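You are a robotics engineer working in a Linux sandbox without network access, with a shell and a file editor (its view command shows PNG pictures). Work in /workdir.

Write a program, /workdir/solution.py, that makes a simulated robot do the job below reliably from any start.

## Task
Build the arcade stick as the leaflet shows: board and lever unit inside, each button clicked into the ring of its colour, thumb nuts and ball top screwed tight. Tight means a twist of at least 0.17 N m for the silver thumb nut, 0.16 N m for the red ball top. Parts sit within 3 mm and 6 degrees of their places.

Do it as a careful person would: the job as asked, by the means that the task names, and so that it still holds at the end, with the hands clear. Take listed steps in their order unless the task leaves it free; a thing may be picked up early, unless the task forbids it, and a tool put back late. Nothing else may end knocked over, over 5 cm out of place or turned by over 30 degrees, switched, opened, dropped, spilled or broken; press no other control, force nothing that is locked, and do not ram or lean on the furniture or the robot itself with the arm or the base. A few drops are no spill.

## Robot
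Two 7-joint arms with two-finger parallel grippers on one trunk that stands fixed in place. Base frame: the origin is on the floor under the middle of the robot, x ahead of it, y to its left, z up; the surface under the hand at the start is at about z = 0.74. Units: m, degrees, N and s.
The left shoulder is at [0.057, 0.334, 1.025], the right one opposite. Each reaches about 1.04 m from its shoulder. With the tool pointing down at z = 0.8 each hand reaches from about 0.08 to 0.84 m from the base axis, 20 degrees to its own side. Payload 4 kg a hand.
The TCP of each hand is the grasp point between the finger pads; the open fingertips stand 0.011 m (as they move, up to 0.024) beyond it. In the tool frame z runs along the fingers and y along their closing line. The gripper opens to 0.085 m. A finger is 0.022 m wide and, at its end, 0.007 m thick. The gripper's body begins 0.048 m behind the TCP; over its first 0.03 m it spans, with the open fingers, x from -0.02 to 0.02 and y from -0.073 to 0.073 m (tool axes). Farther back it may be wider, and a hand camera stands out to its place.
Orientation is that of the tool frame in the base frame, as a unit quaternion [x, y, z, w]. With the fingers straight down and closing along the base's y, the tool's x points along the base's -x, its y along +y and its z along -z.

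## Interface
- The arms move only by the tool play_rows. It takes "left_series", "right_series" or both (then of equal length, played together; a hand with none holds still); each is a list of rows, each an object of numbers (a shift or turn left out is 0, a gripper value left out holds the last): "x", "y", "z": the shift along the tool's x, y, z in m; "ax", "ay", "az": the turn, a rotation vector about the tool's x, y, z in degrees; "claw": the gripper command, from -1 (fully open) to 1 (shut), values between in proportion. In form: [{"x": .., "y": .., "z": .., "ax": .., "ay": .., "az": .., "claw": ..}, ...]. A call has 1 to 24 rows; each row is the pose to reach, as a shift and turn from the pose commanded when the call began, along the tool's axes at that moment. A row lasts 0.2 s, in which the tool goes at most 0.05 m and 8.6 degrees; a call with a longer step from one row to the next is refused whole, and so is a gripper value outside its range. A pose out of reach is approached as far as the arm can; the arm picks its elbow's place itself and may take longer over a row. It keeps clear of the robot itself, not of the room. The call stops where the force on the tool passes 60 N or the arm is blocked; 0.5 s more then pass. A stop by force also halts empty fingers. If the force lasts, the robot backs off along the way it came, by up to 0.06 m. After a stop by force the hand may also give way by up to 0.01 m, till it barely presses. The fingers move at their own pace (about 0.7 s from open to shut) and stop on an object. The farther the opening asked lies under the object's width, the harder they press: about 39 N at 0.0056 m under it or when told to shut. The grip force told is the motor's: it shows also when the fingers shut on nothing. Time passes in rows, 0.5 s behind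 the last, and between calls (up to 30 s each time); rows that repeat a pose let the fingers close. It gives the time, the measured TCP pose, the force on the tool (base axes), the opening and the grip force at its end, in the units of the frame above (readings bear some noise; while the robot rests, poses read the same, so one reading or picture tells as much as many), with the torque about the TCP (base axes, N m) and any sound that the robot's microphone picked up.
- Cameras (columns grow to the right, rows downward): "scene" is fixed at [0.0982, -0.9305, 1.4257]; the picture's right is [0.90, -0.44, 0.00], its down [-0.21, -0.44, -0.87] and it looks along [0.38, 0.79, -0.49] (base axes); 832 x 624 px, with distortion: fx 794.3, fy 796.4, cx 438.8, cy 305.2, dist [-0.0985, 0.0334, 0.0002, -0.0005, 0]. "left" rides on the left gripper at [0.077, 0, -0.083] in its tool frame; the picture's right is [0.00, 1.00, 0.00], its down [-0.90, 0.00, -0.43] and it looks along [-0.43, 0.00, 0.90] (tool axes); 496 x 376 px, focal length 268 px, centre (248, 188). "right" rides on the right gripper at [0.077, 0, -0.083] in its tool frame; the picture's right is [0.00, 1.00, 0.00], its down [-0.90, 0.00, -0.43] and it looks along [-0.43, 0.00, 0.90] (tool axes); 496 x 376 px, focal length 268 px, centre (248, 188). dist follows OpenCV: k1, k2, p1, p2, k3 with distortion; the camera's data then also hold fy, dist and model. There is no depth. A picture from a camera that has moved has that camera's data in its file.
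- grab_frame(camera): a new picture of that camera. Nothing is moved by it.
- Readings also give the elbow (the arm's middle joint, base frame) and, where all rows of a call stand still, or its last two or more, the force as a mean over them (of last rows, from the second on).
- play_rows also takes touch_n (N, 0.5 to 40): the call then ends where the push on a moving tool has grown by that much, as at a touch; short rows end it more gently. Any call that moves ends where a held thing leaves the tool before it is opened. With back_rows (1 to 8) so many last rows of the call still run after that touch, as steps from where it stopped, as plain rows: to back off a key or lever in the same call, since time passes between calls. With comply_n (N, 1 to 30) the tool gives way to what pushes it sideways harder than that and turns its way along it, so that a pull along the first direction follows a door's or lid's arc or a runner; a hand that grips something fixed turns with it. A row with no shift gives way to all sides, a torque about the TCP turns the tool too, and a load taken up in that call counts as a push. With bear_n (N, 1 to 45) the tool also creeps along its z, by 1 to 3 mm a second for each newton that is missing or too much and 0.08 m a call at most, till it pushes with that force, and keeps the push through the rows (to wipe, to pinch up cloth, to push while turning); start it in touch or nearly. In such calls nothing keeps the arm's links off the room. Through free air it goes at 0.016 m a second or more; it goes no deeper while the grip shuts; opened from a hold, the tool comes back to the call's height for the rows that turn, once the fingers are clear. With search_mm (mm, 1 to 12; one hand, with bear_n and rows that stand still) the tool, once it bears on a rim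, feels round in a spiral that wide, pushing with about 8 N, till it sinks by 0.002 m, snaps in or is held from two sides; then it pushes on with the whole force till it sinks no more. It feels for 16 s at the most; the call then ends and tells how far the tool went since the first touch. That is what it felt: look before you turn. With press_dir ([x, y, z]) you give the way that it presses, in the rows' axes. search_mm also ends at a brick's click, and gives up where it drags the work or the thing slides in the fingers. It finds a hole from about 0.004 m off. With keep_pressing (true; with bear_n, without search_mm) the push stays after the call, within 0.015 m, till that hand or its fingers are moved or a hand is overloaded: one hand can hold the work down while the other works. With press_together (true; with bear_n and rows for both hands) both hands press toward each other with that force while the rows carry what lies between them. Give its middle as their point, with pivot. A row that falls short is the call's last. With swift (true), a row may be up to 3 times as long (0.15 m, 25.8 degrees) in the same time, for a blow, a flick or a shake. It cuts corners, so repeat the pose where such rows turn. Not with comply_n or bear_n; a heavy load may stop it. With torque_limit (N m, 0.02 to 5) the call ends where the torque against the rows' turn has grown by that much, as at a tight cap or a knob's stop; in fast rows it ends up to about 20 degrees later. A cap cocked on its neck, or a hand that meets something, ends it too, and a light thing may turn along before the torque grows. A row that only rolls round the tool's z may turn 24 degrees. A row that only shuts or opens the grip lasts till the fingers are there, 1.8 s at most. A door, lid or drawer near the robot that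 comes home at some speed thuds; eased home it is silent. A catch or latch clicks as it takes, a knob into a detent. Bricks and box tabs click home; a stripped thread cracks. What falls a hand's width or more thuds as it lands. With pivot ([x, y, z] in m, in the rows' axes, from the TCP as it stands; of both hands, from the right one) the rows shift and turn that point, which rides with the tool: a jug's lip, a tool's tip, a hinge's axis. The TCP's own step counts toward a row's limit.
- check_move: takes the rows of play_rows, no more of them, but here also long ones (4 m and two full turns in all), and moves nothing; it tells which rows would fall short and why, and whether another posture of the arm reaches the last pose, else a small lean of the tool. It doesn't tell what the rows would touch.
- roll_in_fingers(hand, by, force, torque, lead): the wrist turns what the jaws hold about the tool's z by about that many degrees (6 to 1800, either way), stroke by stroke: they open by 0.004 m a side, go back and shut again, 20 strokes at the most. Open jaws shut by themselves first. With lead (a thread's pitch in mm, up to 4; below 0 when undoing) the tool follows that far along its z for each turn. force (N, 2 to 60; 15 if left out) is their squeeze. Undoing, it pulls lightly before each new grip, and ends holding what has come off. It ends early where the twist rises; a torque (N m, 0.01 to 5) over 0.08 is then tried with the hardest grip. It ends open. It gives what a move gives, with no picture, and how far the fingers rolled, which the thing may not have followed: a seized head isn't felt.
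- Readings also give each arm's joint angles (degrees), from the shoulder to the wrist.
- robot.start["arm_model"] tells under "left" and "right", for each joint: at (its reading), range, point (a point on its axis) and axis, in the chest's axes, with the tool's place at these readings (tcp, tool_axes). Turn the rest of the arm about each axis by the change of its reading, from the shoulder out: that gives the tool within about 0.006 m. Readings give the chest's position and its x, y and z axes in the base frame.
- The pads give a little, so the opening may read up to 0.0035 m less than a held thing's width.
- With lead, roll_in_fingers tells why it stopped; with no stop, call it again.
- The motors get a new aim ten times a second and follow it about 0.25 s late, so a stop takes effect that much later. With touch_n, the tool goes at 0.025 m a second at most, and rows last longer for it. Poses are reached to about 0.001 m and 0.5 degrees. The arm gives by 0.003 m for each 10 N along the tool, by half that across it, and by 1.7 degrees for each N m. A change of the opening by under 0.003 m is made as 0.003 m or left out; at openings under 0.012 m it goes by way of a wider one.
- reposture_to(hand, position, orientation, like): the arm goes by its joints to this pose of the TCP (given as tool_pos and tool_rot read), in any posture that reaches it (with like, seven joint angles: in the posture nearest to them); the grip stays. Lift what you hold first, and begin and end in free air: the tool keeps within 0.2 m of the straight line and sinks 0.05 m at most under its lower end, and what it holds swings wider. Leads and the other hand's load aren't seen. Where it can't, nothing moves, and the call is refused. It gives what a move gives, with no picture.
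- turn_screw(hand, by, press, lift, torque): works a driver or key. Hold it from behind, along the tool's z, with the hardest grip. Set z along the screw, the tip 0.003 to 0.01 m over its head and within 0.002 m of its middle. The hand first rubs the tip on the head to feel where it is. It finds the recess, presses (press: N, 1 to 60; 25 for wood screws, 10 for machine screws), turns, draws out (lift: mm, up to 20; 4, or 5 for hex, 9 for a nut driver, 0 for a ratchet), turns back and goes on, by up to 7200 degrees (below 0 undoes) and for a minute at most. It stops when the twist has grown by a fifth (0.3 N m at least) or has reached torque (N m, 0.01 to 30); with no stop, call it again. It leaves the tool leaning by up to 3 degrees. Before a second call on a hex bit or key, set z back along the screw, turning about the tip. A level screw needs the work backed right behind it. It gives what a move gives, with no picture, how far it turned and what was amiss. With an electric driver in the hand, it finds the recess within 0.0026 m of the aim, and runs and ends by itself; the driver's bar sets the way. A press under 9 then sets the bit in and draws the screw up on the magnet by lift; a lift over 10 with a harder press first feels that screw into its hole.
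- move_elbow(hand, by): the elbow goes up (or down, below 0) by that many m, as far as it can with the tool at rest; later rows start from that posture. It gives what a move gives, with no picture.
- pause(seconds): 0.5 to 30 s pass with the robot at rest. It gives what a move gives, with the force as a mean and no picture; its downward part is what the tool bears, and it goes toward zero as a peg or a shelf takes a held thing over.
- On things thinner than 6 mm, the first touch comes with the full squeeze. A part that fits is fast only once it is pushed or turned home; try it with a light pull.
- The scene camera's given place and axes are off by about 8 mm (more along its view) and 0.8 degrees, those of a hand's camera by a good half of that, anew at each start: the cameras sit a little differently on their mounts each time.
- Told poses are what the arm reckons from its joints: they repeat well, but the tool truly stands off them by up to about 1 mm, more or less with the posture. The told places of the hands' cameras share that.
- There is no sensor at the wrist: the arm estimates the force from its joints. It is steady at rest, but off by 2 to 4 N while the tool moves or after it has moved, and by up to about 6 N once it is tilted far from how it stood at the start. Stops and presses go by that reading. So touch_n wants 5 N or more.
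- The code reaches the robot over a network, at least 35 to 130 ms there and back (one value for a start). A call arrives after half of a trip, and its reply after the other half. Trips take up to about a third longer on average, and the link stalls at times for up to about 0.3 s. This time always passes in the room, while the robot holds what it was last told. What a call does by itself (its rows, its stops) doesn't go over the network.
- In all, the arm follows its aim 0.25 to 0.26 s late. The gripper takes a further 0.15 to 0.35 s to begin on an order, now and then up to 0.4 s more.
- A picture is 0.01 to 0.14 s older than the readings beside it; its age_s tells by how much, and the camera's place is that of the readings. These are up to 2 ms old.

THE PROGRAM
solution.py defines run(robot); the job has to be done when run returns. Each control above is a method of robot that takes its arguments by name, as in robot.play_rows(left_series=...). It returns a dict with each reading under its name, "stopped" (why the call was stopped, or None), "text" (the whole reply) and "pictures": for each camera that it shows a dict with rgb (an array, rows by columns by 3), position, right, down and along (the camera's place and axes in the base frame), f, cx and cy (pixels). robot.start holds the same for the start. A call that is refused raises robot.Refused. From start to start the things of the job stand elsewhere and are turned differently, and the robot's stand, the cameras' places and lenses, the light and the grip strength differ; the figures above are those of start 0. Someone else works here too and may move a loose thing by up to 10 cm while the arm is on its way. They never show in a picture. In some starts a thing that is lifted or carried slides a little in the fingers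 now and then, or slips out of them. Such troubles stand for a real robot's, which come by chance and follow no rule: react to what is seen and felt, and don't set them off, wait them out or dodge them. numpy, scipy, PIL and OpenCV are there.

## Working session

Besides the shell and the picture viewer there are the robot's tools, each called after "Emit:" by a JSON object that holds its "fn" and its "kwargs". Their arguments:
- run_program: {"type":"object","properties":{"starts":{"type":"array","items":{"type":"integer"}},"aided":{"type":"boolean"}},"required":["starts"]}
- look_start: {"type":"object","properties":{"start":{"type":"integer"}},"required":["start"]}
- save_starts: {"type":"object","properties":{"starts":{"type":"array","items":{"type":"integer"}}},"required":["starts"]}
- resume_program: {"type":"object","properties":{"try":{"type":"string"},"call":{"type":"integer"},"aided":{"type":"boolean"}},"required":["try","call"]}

Start 0 reads:
time: 0.0
left_tool_pos: [0.4112, 0.205, 1.0768]
left_tool_rot: [0.0, 1.0, 0.001, 0.001]
left_force: [0.0, 0.0, 0.0]
left_ft_torque: [0.0, 0.0, 0.0]
left_gripper_width: 0.0853
left_gripper_force: 0.1
left_joint angles: [-33.6, 24.6, -78.1, 89.8, 24.3, 85.2, 134.5]
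left_elbow: [0.195, 0.4329, 1.41]
right_tool_pos: [0.4357, -0.1454, 1.0633]
right_tool_rot: [-0.001, 1.0, 0.001, -0.001]
right_force: [0.0, 0.0, 0.0]
right_ft_torque: [0.0, 0.0, 0.0]
right_gripper_width: 0.0853
right_gripper_force: 0.1
right_joint angles: [-1.8, 19.3, -39.2, 84.5, 12.1, 80.5, 142.4]
right_elbow: [0.1951, -0.341, 1.423]
chest position: [-0.0001, 0.0, 1.0247]
chest axes: [[1.0, 0.0003, 0.0], [-0.0003, 1.0, 0.0], [0.0, 0.0, 1.0]]
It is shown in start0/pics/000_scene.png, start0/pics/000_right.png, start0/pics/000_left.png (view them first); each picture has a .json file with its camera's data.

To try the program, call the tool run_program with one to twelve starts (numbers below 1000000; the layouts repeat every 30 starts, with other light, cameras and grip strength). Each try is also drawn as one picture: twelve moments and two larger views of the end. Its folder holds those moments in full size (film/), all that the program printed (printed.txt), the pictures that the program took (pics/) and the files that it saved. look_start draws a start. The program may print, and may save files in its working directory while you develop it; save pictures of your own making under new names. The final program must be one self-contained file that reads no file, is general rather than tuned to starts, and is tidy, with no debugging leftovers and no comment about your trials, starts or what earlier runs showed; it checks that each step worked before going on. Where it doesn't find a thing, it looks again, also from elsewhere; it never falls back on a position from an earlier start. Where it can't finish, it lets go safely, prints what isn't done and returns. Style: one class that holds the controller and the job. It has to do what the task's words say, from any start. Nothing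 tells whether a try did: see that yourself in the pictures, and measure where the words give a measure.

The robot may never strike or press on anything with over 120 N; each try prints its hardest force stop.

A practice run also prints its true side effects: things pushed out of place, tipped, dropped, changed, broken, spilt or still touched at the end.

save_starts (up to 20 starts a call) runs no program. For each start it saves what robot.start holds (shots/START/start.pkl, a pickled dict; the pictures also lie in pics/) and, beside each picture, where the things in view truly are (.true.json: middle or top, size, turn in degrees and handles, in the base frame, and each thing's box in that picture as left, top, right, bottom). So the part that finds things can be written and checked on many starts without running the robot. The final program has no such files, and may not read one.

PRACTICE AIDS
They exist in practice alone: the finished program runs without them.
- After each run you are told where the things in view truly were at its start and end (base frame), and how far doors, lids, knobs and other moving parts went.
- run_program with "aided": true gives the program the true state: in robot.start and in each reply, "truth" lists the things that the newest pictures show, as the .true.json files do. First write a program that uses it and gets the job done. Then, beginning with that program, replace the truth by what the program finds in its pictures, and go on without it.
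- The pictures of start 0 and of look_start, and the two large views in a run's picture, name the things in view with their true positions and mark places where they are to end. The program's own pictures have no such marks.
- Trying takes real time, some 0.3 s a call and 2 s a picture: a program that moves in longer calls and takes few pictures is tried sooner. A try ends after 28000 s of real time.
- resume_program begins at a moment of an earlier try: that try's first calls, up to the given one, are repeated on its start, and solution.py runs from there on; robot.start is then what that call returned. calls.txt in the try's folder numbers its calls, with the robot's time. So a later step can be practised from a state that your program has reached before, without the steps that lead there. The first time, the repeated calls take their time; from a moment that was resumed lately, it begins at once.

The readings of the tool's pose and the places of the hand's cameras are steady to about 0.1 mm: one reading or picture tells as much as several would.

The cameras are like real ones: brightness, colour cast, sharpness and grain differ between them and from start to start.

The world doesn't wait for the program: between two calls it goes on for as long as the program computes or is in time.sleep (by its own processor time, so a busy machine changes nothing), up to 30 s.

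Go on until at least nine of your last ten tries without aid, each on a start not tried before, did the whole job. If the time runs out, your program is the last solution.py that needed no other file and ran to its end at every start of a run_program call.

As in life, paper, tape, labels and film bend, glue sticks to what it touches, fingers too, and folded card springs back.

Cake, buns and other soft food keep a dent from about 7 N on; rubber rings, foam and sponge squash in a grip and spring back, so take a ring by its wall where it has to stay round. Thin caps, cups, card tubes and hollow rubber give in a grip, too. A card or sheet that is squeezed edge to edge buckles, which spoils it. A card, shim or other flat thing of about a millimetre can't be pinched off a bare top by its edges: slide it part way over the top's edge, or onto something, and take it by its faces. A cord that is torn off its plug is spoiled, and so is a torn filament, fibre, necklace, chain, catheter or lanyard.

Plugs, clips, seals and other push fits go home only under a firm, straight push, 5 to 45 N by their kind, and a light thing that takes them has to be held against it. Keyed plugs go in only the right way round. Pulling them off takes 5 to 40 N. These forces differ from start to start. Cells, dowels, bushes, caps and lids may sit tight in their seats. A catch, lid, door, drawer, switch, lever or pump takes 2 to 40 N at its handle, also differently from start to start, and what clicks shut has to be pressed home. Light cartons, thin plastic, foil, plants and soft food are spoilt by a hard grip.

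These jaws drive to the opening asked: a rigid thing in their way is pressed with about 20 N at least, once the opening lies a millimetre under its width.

```bash
cd /workdir; ls -laR . | head -100; nproc; free -g; python3 --version
```

```text
.:
total 16
drwxr-xr-x  4 agent agent 4096 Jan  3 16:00 .
drwxr-xr-x 22 root  root  4096 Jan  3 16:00 ..
drwxr-xr-x  2 agent agent 4096 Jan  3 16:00 pics
drwxr-xr-x  3 agent agent 4096 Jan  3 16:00 start0

./pics:
total 8
drwxr-xr-x 2 agent agent 4096 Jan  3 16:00 .
drwxr-xr-x 4 agent agent 4096 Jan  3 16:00 ..

./start0:
total 12
drwxr-xr-x 3 agent agent 4096 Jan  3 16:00 .
drwxr-xr-x 4 agent agent 4096 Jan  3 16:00 ..
drwxr-xr-x 2 agent agent 4096 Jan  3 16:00 pics

./start0/pics:
total 1168
drwxr-xr-x 2 agent agent   4096 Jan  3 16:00 .
drwxr-xr-x 3 agent agent   4096 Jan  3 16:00 ..
-rw-r--r-- 1 agent agent    195 Jan  1  1970 000_left.json
-rw-r--r-- 1 agent agent 277527 Jan  1  1970 000_left.png
-rw-r--r-- 1 agent agent    197 Jan  1  1970 000_right.json
-rw-r--r-- 1 agent agent 231279 Jan  1  1970 000_right.png
-rw-r--r-- 1 agent agent    278 Jan  1  1970 000_scene.json
-rw-r--r-- 1 agent agent 661536 Jan  1  1970 000_scene.png
2
               total        used        free      shared  buff/cache   available
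Mem:               3           0           3           0           0           3
Swap:              0           0           0
Python 3.13.15
```

View /workdir/start0/pics/000_scene.png

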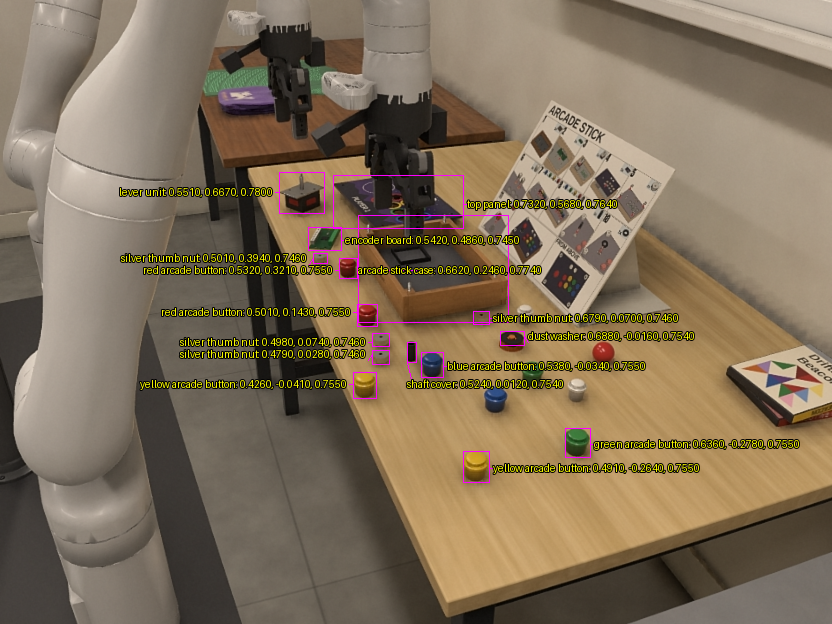

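View /workdir/start0/pics/000_right.png

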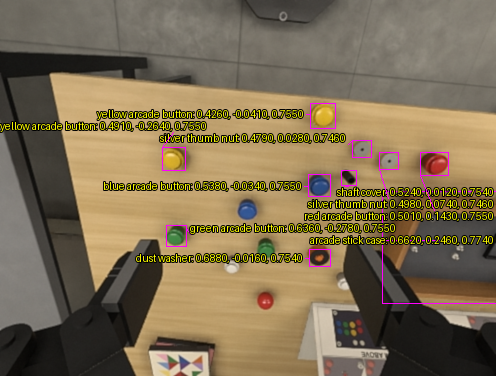

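View /workdir/start0/pics/000_left.png

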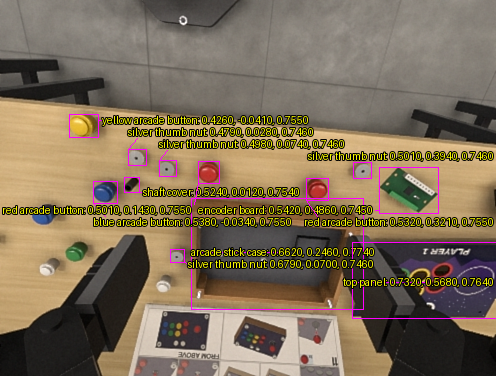

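Emit:
{"fn": "save_starts", "kwargs": {"starts": [0,1,2,3,4,5,6,7,8,9,10,11,12,13,14,15,16,17,18,19]}}

```text
shots/0: start.pkl, pics/000_scene.true.json, pics/000_right.true.json, pics/000_left.true.json
shots/1: start.pkl, pics/000_scene.true.json, pics/000_right.true.json, pics/000_left.true.json
shots/2: start.pkl, pics/000_scene.true.json, pics/000_right.true.json, pics/000_left.true.json
shots/3: start.pkl, pics/000_scene.true.json, pics/000_right.true.json, pics/000_left.true.json
shots/4: start.pkl, pics/000_scene.true.json, pics/000_right.true.json, pics/000_left.true.json
shots/5: start.pkl, pics/000_scene.true.json, pics/000_right.true.json, pics/000_left.true.json
shots/6: start.pkl, pics/000_scene.true.json, pics/000_right.true.json, pics/000_left.true.json
shots/7: start.pkl, pics/000_scene.true.json, pics/000_right.true.json, pics/000_left.true.json
shots/8: start.pkl, pics/000_scene.true.json, pics/000_right.true.json, pics/000_left.true.json
shots/9: start.pkl, pics/000_scene.true.json, pics/000_right.true.json, pics/000_left.true.json
shots/10: start.pkl, pics/000_scene.true.json, pics/000_right.true.json, pics/000_left.true.json
shots/11: start.pkl, pics/000_scene.true.json, pics/000_right.true.json, pics/000_left.true.json
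shots/12: start.pkl, pics/000_scene.true.json, pics/000_right.true.json, pics/000_left.true.json
shots/13: start.pkl, pics/000_scene.true.json, pics/000_right.true.json, pics/000_left.true.json
shots/14: start.pkl, pics/000_scene.true.json, pics/000_right.true.json, pics/000_left.true.json
shots/15: start.pkl, pics/000_scene.true.json, pics/000_right.true.json, pics/000_left.true.json
shots/16: start.pkl, pics/000_scene.true.json, pics/000_right.true.json, pics/000_left.true.json
shots/17: start.pkl, pics/000_scene.true.json, pics/000_right.true.json, pics/000_left.true.json
shots/18: start.pkl, pics/000_scene.true.json, pics/000_right.true.json, pics/000_left.true.json
shots/19: start.pkl, pics/000_scene.true.json, pics/000_right.true.json, pics/000_left.true.json
```

```bash
cd /workdir; cat start0/pics/*.json; pip list 2>/dev/null; which gcc g++ cc
```

```text
{"position": [0.3339, 0.2044, 1.1594], "right": [0.0019, 1.0, 0.0011], "down": [0.9019, -0.0022, 0.4319], "along": [0.4319, 0.0002, -0.9019], "f": 267.6, "cx": 248.0, "cy": 188.0, "age_s": 0.105}{"position": [0.3597, -0.1457, 1.1467], "right": [-0.0007, 1.0, 0.0016], "down": [0.9034, -0.0001, 0.4286], "along": [0.4286, 0.0017, -0.9034], "f": 267.6, "cx": 248.0, "cy": 188.0, "age_s": 0.116}{"position": [0.0982, -0.9305, 1.4257], "right": [0.8998, -0.4362, 0.0], "down": [-0.2118, -0.4369, -0.8742], "along": [0.3813, 0.7866, -0.4856], "f": 794.3, "cx": 438.8, "cy": 305.2, "fy": 796.4, "dist": [-0.0985, 0.0334, 0.0002, -0.0005, 0], "model": "radial", "age_s": 0.112}which: no gcc in (/usr/local/sbin:/usr/local/bin:/usr/sbin:/usr/bin:/sbin:/bin)
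which: no g++ in (/usr/local/sbin:/usr/local/bin:/usr/sbin:/usr/bin:/sbin:/bin)
which: no cc in (/usr/local/sbin:/usr/local/bin:/usr/sbin:/usr/bin:/sbin:/bin)
```

Emit:
{"fn": "save_starts", "kwargs": {"starts": [20,21,22,23,24,25,26,27,28,29]}}

```text
shots/20: start.pkl, pics/000_scene.true.json, pics/000_right.true.json, pics/000_left.true.json
shots/21: start.pkl, pics/000_scene.true.json, pics/000_right.true.json, pics/000_left.true.json
shots/22: start.pkl, pics/000_scene.true.json, pics/000_right.true.json, pics/000_left.true.json
shots/23: start.pkl, pics/000_scene.true.json, pics/000_right.true.json, pics/000_left.true.json
shots/24: start.pkl, pics/000_scene.true.json, pics/000_right.true.json, pics/000_left.true.json
shots/25: start.pkl, pics/000_scene.true.json, pics/000_right.true.json, pics/000_left.true.json
shots/26: start.pkl, pics/000_scene.true.json, pics/000_right.true.json, pics/000_left.true.json
shots/27: start.pkl, pics/000_scene.true.json, pics/000_right.true.json, pics/000_left.true.json
shots/28: start.pkl, pics/000_scene.true.json, pics/000_right.true.json, pics/000_left.true.json
shots/29: start.pkl, pics/000_scene.true.json, pics/000_right.true.json, pics/000_left.true.json
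```

```bash
cd /workdir; ls -R shots/0; for c in scene left right; do echo $c; cat shots/0/pics/000_$c.true.json; echo; done; python3 -c "
import pickle,numpy,scipy,cv2,PIL
print(numpy.__version__,scipy.__version__,cv2.__version__,PIL.__version__)
d=pickle.load(open('shots/0/start.pkl','rb'))
for k,v in d.items():
    if k!='pictures': print(k,':',v)
for k,v in d['pictures'].items(): print(k,{a:(b if a!='rgb' else b.shape) for a,b in v.items()})
"
```

```text
shots/0:
pics
start.pkl

shots/0/pics:
000_left.json
000_left.png
000_left.true.json
000_right.json
000_right.png
000_right.true.json
000_scene.json
000_scene.png
000_scene.true.json
scene
{"time_s": 0.0, "things": [{"name": "arcade stick case", "centre": [0.662, 0.246, 0.774], "size": [0.28, 0.19, 0.068], "yaw": -95.0, "tilt": 0, "foot_top_z": [0.74, 0.808], "box": [358, 215, 508, 322]}, {"name": "encoder board", "centre": [0.542, 0.486, 0.745], "size": [0.096, 0.045, 0.011], "yaw": 58.0, "tilt": 0, "foot_top_z": [0.74, 0.751], "box": [308, 227, 341, 250]}, {"name": "lever unit", "centre": [0.551, 0.667, 0.78], "size": [0.054, 0.084, 0.08], "yaw": -63.0, "tilt": 0, "foot_top_z": [0.74, 0.82], "box": [279, 172, 324, 213]}, {"name": "top panel", "centre": [0.732, 0.568, 0.764], "size": [0.28, 0.19, 0.005], "yaw": -90.0, "tilt": 0, "foot_top_z": [0.762, 0.767], "box": [333, 175, 463, 228]}, {"name": "shaft cover", "centre": [0.524, 0.012, 0.754], "size": [0.014, 0.014, 0.029], "yaw": -73.0, "tilt": 0, "foot_top_z": [0.74, 0.769], "box": [407, 342, 416, 362]}, {"name": "dust washer", "centre": [0.688, -0.016, 0.754], "size": [0.038, 0.038, 0.002], "yaw": -90.0, "tilt": 0, "foot_top_z": [0.753, 0.755], "box": [500, 331, 524, 345]}, {"name": "silver thumb nut", "centre": [0.501, 0.394, 0.746], "size": [0.025, 0.025, 0.013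], "yaw": 180.0, "tilt": 0, "foot_top_z": [0.74, 0.753], "box": [313, 253, 327, 263]}, {"name": "silver thumb nut", "centre": [0.498, 0.074, 0.746], "size": [0.025, 0.025, 0.013], "yaw": 87.0, "tilt": 0, "foot_top_z": [0.74, 0.753], "box": [372, 333, 389, 346]}, {"name": "silver thumb nut", "centre": [0.479, 0.028, 0.746], "size": [0.025, 0.025, 0.013], "yaw": -56.0, "tilt": 0, "foot_top_z": [0.74, 0.753], "box": [372, 350, 389, 364]}, {"name": "silver thumb nut", "centre": [0.679, 0.07, 0.746], "size": [0.025, 0.025, 0.013], "yaw": 117.0, "tilt": 0, "foot_top_z": [0.74, 0.753], "box": [473, 311, 489, 324]}, {"name": "red arcade button", "centre": [0.532, 0.321, 0.755], "size": [0.033, 0.033, 0.03], "yaw": 169.0, "tilt": 0, "foot_top_z": [0.74, 0.77], "box": [339, 258, 357, 278]}, {"name": "yellow arcade button", "centre": [0.426, -0.041, 0.755], "size": [0.033, 0.033, 0.03], "yaw": 93.0, "tilt": 0, "foot_top_z": [0.74, 0.77], "box": [353, 372, 376, 398]}, {"name": "green arcade button", "centre": [0.636, -0.278, 0.755], "size": [0.033, 0.033, 0.03], "yaw": -26.0, "tilt": 0, "foot_top_z": [0.74, 0.77], "box": [565, 428, 590, 457]}, {"name": "blue arcade button", "centre": [0.538, -0.034, 0.755], "size": [0.033, 0.033, 0.03], "yaw": 177.0, "tilt": 0, "foot_top_z": [0.74, 0.77], "box": [421, 352, 443, 377]}, {"name": "red arcade button", "centre": [0.501, 0.143, 0.755], "size": [0.033, 0.033, 0.03], "yaw": 158.0, "tilt": 0, "foot_top_z": [0.74, 0.77], "box": [357, 304, 377, 326]}, {"name": "yellow arcade button", "centre": [0.491, -0.264, 0.755], "size": [0.033, 0.033, 0.03], "yaw": 13.0, "tilt": 0, "foot_top_z": [0.74, 0.77], "box": [463, 451, 489, 482]}]}
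left
{"time_s": 0.0, "things": [{"name": "arcade stick case", "centre": [0.662, 0.246, 0.774], "size": [0.28, 0.19, 0.068], "yaw": -95.0, "tilt": 0, "foot_top_z": [0.74, 0.808], "box": [191, 198, 363, 309]}, {"name": "encoder board", "centre": [0.542, 0.486, 0.745], "size": [0.096, 0.045, 0.011], "yaw": 58.0, "tilt": 0, "foot_top_z": [0.74, 0.751], "box": [379, 167, 438, 213]}, {"name": "lever unit", "centre": [0.551, 0.667, 0.78], "size": [0.054, 0.084, 0.08], "yaw": -63.0, "tilt": 0, "foot_top_z": [0.74, 0.82]}, {"name": "top panel", "centre": [0.732, 0.568, 0.764], "size": [0.28, 0.19, 0.005], "yaw": -90.0, "tilt": 0, "foot_top_z": [0.762, 0.767], "box": [352, 242, 496, 318]}, {"name": "shaft cover", "centre": [0.524, 0.012, 0.754], "size": [0.014, 0.014, 0.029], "yaw": -73.0, "tilt": 0, "foot_top_z": [0.74, 0.769], "box": [124, 177, 139, 192]}, {"name": "dust washer", "centre": [0.688, -0.016, 0.754], "size": [0.038, 0.038, 0.002], "yaw": -90.0, "tilt": 0, "foot_top_z": [0.753, 0.755]}, {"name": "silver thumb nut", "centre": [0.501, 0.394, 0.746], "size": [0.025, 0.025, 0.013], "yaw": 180.0, "tilt": 0, "foot_top_z": [0.74, 0.753], "box": [353, 162, 371, 178]}, {"name": "silver thumb nut", "centre": [0.498, 0.074, 0.746], "size": [0.025, 0.025, 0.013], "yaw": 87.0, "tilt": 0, "foot_top_z": [0.74, 0.753], "box": [159, 160, 176, 176]}, {"name": "silver thumb nut", "centre": [0.479, 0.028, 0.746], "size": [0.025, 0.025, 0.013], "yaw": -56.0, "tilt": 0, "foot_top_z": [0.74, 0.753], "box": [128, 149, 146, 165]}, {"name": "silver thumb nut", "centre": [0.679, 0.07, 0.746], "size": [0.025, 0.025, 0.013], "yaw": 117.0, "tilt": 0, "foot_top_z": [0.74, 0.753], "box": [170, 249, 184, 262]}, {"name": "red arcade button", "centre": [0.532, 0.321, 0.755], "size": [0.033, 0.033, 0.03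], "yaw": 169.0, "tilt": 0, "foot_top_z": [0.74, 0.77], "box": [306, 178, 328, 200]}, {"name": "yellow arcade button", "centre": [0.426, -0.041, 0.755], "size": [0.033, 0.033, 0.03], "yaw": 93.0, "tilt": 0, "foot_top_z": [0.74, 0.77], "box": [69, 114, 98, 137]}, {"name": "green arcade button", "centre": [0.636, -0.278, 0.755], "size": [0.033, 0.033, 0.03], "yaw": -26.0, "tilt": 0, "foot_top_z": [0.74, 0.77]}, {"name": "blue arcade button", "centre": [0.538, -0.034, 0.755], "size": [0.033, 0.033, 0.03], "yaw": 177.0, "tilt": 0, "foot_top_z": [0.74, 0.77], "box": [93, 181, 117, 203]}, {"name": "red arcade button", "centre": [0.501, 0.143, 0.755], "size": [0.033, 0.033, 0.03], "yaw": 158.0, "tilt": 0, "foot_top_z": [0.74, 0.77], "box": [198, 161, 219, 183]}, {"name": "yellow arcade button", "centre": [0.491, -0.264, 0.755], "size": [0.033, 0.033, 0.03], "yaw": 13.0, "tilt": 0, "foot_top_z": [0.74, 0.77]}]}
right
{"time_s": 0.0, "things": [{"name": "arcade stick case", "centre": [0.662, 0.246, 0.774], "size": [0.28, 0.19, 0.068], "yaw": -95.0, "tilt": 0, "foot_top_z": [0.74, 0.808], "box": [382, 191, 496, 303]}, {"name": "encoder board", "centre": [0.542, 0.486, 0.745], "size": [0.096, 0.045, 0.011], "yaw": 58.0, "tilt": 0, "foot_top_z": [0.74, 0.751]}, {"name": "lever unit", "centre": [0.551, 0.667, 0.78], "size": [0.054, 0.084, 0.08], "yaw": -63.0, "tilt": 0, "foot_top_z": [0.74, 0.82]}, {"name": "top panel", "centre": [0.732, 0.568, 0.764], "size": [0.28, 0.19, 0.005], "yaw": -90.0, "tilt": 0, "foot_top_z": [0.762, 0.767]}, {"name": "shaft cover", "centre": [0.524, 0.012, 0.754], "size": [0.014, 0.014, 0.029], "yaw": -73.0, "tilt": 0, "foot_top_z": [0.74, 0.769], "box": [341, 170, 356, 185]}, {"name": "dust washer", "centre": [0.688, -0.016, 0.754], "size": [0.038, 0.038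, 0.002], "yaw": -90.0, "tilt": 0, "foot_top_z": [0.753, 0.755], "box": [309, 249, 330, 266]}, {"name": "silver thumb nut", "centre": [0.501, 0.394, 0.746], "size": [0.025, 0.025, 0.013], "yaw": 180.0, "tilt": 0, "foot_top_z": [0.74, 0.753]}, {"name": "silver thumb nut", "centre": [0.498, 0.074, 0.746], "size": [0.025, 0.025, 0.013], "yaw": 87.0, "tilt": 0, "foot_top_z": [0.74, 0.753], "box": [379, 152, 398, 169]}, {"name": "silver thumb nut", "centre": [0.479, 0.028, 0.746], "size": [0.025, 0.025, 0.013], "yaw": -56.0, "tilt": 0, "foot_top_z": [0.74, 0.753], "box": [352, 140, 371, 157]}, {"name": "silver thumb nut", "centre": [0.679, 0.07, 0.746], "size": [0.025, 0.025, 0.013], "yaw": 117.0, "tilt": 0, "foot_top_z": [0.74, 0.753]}, {"name": "red arcade button", "centre": [0.532, 0.321, 0.755], "size": [0.033, 0.033, 0.03], "yaw": 169.0, "tilt": 0, "foot_top_z": [0.74, 0.77]}, {"name": "yellow arcade button", "centre": [0.426, -0.041, 0.755], "size": [0.033, 0.033, 0.03], "yaw": 93.0, "tilt": 0, "foot_top_z": [0.74, 0.77], "box": [310, 103, 335, 128]}, {"name": "green arcade button", "centre": [0.636, -0.278, 0.755], "size": [0.033, 0.033, 0.03], "yaw": -26.0, "tilt": 0, "foot_top_z": [0.74, 0.77], "box": [166, 225, 186, 246]}, {"name": "blue arcade button", "centre": [0.538, -0.034, 0.755], "size": [0.033, 0.033, 0.03], "yaw": 177.0, "tilt": 0, "foot_top_z": [0.74, 0.77], "box": [308, 174, 330, 196]}, {"name": "red arcade button", "centre": [0.501, 0.143, 0.755], "size": [0.033, 0.033, 0.03], "yaw": 158.0, "tilt": 0, "foot_top_z": [0.74, 0.77], "box": [420, 152, 448, 175]}, {"name": "yellow arcade button", "centre": [0.491, -0.264, 0.755], "size": [0.033, 0.033, 0.03], "yaw": 13.0, "tilt": 0, "foot_top_z": [0.74, 0.77], "box": [162, 147, 185, 170]}]}
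2.3.5 1.16.1 4.12.0 12.3.0
stopped : None
text : time: 0.0
left_tool_pos: [0.4112, 0.205, 1.0768]
left_tool_rot: [0.0, 1.0, 0.001, 0.001]
left_force: [0.0, 0.0, 0.0]
left_ft_torque: [0.0, 0.0, 0.0]
left_gripper_width: 0.0853
left_gripper_force: 0.1
left_joint angles: [-33.6, 24.6, -78.1, 89.8, 24.3, 85.2, 134.5]
left_elbow: [0.195, 0.4329, 1.41]
right_tool_pos: [0.4357, -0.1454, 1.0633]
right_tool_rot: [-0.001, 1.0, 0.001, -0.001]
right_force: [0.0, 0.0, 0.0]
right_ft_torque: [0.0, 0.0, 0.0]
right_gripper_width: 0.0853
right_gripper_force: 0.1
right_joint angles: [-1.8, 19.3, -39.2, 84.5, 12.1, 80.5, 142.4]
right_elbow: [0.1951, -0.341, 1.423]
chest position: [-0.0001, 0.0, 1.0247]
chest axes: [[1.0, 0.0003, 0.0], [-0.0003, 1.0, 0.0], [0.0, 0.0, 1.0]]
time : 0.0
left_tool_pos : [0.4112, 0.205, 1.0768]
left_tool_rot : [0.0, 1.0, 0.001, 0.001]
left_force : [0.0, 0.0, 0.0]
left_ft_torque : [0.0, 0.0, 0.0]
left_gripper_width : 0.0853
left_gripper_force : 0.1
left_joint angles : [-33.6, 24.6, -78.1, 89.8, 24.3, 85.2, 134.5]
left_elbow : [0.195, 0.4329, 1.41]
right_tool_pos : [0.4357, -0.1454, 1.0633]
right_tool_rot : [-0.001, 1.0, 0.001, -0.001]
right_force : [0.0, 0.0, 0.0]
right_ft_torque : [0.0, 0.0, 0.0]
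right_gripper_width : 0.0853
right_gripper_force : 0.1
right_joint angles : [-1.8, 19.3, -39.2, 84.5, 12.1, 80.5, 142.4]
right_elbow : [0.1951, -0.341, 1.423]
chest position : [-0.0001, 0.0, 1.0247]
chest axes : [[1.0, 0.0003, 0.0], [-0.0003, 1.0, 0.0], [0.0, 0.0, 1.0]]
arm_model : {'left': {'at': [-33.57, 24.63, -78.12, 89.84, 24.29, 85.21, 134.48], 'range': [[-175.0, 175.0], [-126.0, 126.0], [-175.0, 175.0], [2.0, 145.0], [-175.0, 175.0], [-117.0, 117.0], [-175.0, 175.0]], 'point': [[0.06, 0.33, -0.1284], [0.057, 0.3345, 0.0], [0.1265, 0.3883, 0.1912], [0.1956, 0.4325, 0.3851], [0.3371, 0.28, 0.3703], [0.4109, 0.2046, 0.3615], [0.4111, 0.2047, 0.1941]], 'axis': [[0.0, 0.0, -1.0], [-0.553, 0.8332, 0.0], [0.3472, 0.2304, 0.909], [0.6274, 0.6634, -0.4078], [0.698, -0.7112, -0.0832], [0.7139, 0.7003, 0.0024], [0.002, 0.0015, -1.0]], 'slides': [False, False, False, False, False, False, False], 'tcp': [0.4114, 0.2049, 0.052], 'tool_axes': [[-1.0, 0.0006, -0.002], [0.0006, 1.0, 0.0015], [0.002, 0.0015, -1.0]]}, 'right': {'at': [-1.85, 19.29, -39.16, 84.53, 12.06, 80.51, 142.39], 'range': [[-175.0, 175.0], [-126.0, 126.0], [-175.0, 175.0], [2.0, 145.0], [-175.0, 175.0], [-117.0, 117.0], [-175.0, 175.0]], 'point': [[0.06, -0.33, -0.1284], [0.0598, -0.3354, 0.0], [0.1291, -0.344, 0.1986], [0.1949, -0.3412, 0.3985], [0.3538, -0.2103, 0.3654], [0.4363, -0.1462, 0.348], [0.436, -0.1457, 0.1805]], 'axis': [[0.0, 0.0, 1.0], [0.0322, 0.9995, 0.0], [-0.3301, 0.0106, -0.9439], [-0.5707, 0.7942, 0.2086], [-0.7799, -0.6038, 0.1649], [-0.6118, 0.791, 0.0025], [0.0015, -0.002, 1.0]], 'slides': [False, False, False, False, False, False, False], 'tcp': [0.4357, -0.1454, 0.0385], 'tool_axes': [[-1.0, -0.0019, 0.0015], [-0.0019, 1.0, 0.002], [-0.0015, 0.002, -1.0]]}}
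scene {'position': array([ 0.0982, -0.9305,  1.4257]), 'right': array([ 0.8998, -0.4362,  0.    ]), 'down': array([-0.2118, -0.4369, -0.8742]), 'along': array([ 0.3813,  0.7866, -0.4856]), 'f': 794.3, 'cx': 438.8, 'cy': 305.2, 'fy': 796.4, 'dist': array([-0.0985,  0.0334,  0.0002, -0.0005,  0.    ]), 'model': 'radial', 'age_s': 0.112, 'rgb': (624, 832, 3)}
right {'position': array([ 0.3597, -0.1457,  1.1467]), 'right': array([-7.0e-04,  1.0e+00,  1.6e-03]), 'down': array([ 9.034e-01, -1.000e-04,  4.286e-01]), 'along': array([ 0.4286,  0.0017, -0.9034]), 'f': 267.6, 'cx': 248.0, 'cy': 188.0, 'age_s': 0.116, 'rgb': (376, 496, 3)}
left {'position': array([0.3339, 0.2044, 1.1594]), 'right': array([0.0019, 1.    , 0.0011]), 'down': array([ 0.9019, -0.0022,  0.4319]), 'along': array([ 4.319e-01,  2.000e-04, -9.019e-01]), 'f': 267.6, 'cx': 248.0, 'cy': 188.0, 'age_s': 0.105, 'rgb': (376, 496, 3)}
```

```bash
cd /workdir; mkdir -p v; python3 -c "
import cv2,numpy as np
im=cv2.imread('shots/0/pics/000_scene.png')
cv2.imwrite('v/a.png',cv2.resize(im[90:330,460:690],None,fx=5,fy=5,interpolation=cv2.INTER_CUBIC))
cv2.imwrite('v/b.png',cv2.resize(im[160:420,260:630],None,fx=4,fy=4,interpolation=cv2.INTER_CUBIC))
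ims=[cv2.resize(cv2.imread(f'shots/{i}/pics/000_scene.png'),None,fx=.6,fy=.6,interpolation=cv2.INTER_AREA) for i in range(30)]
for k in range(3):
    s=ims[k*12:k*12+12]
    while len(s)<12: s.append(s[0]*0)
    cv2.imwrite(f'v/m{k}.png',np.vstack([np.hstack(s[r*4:r*4+4]) for r in range(3)]))
"
```

```text
(no output)
```

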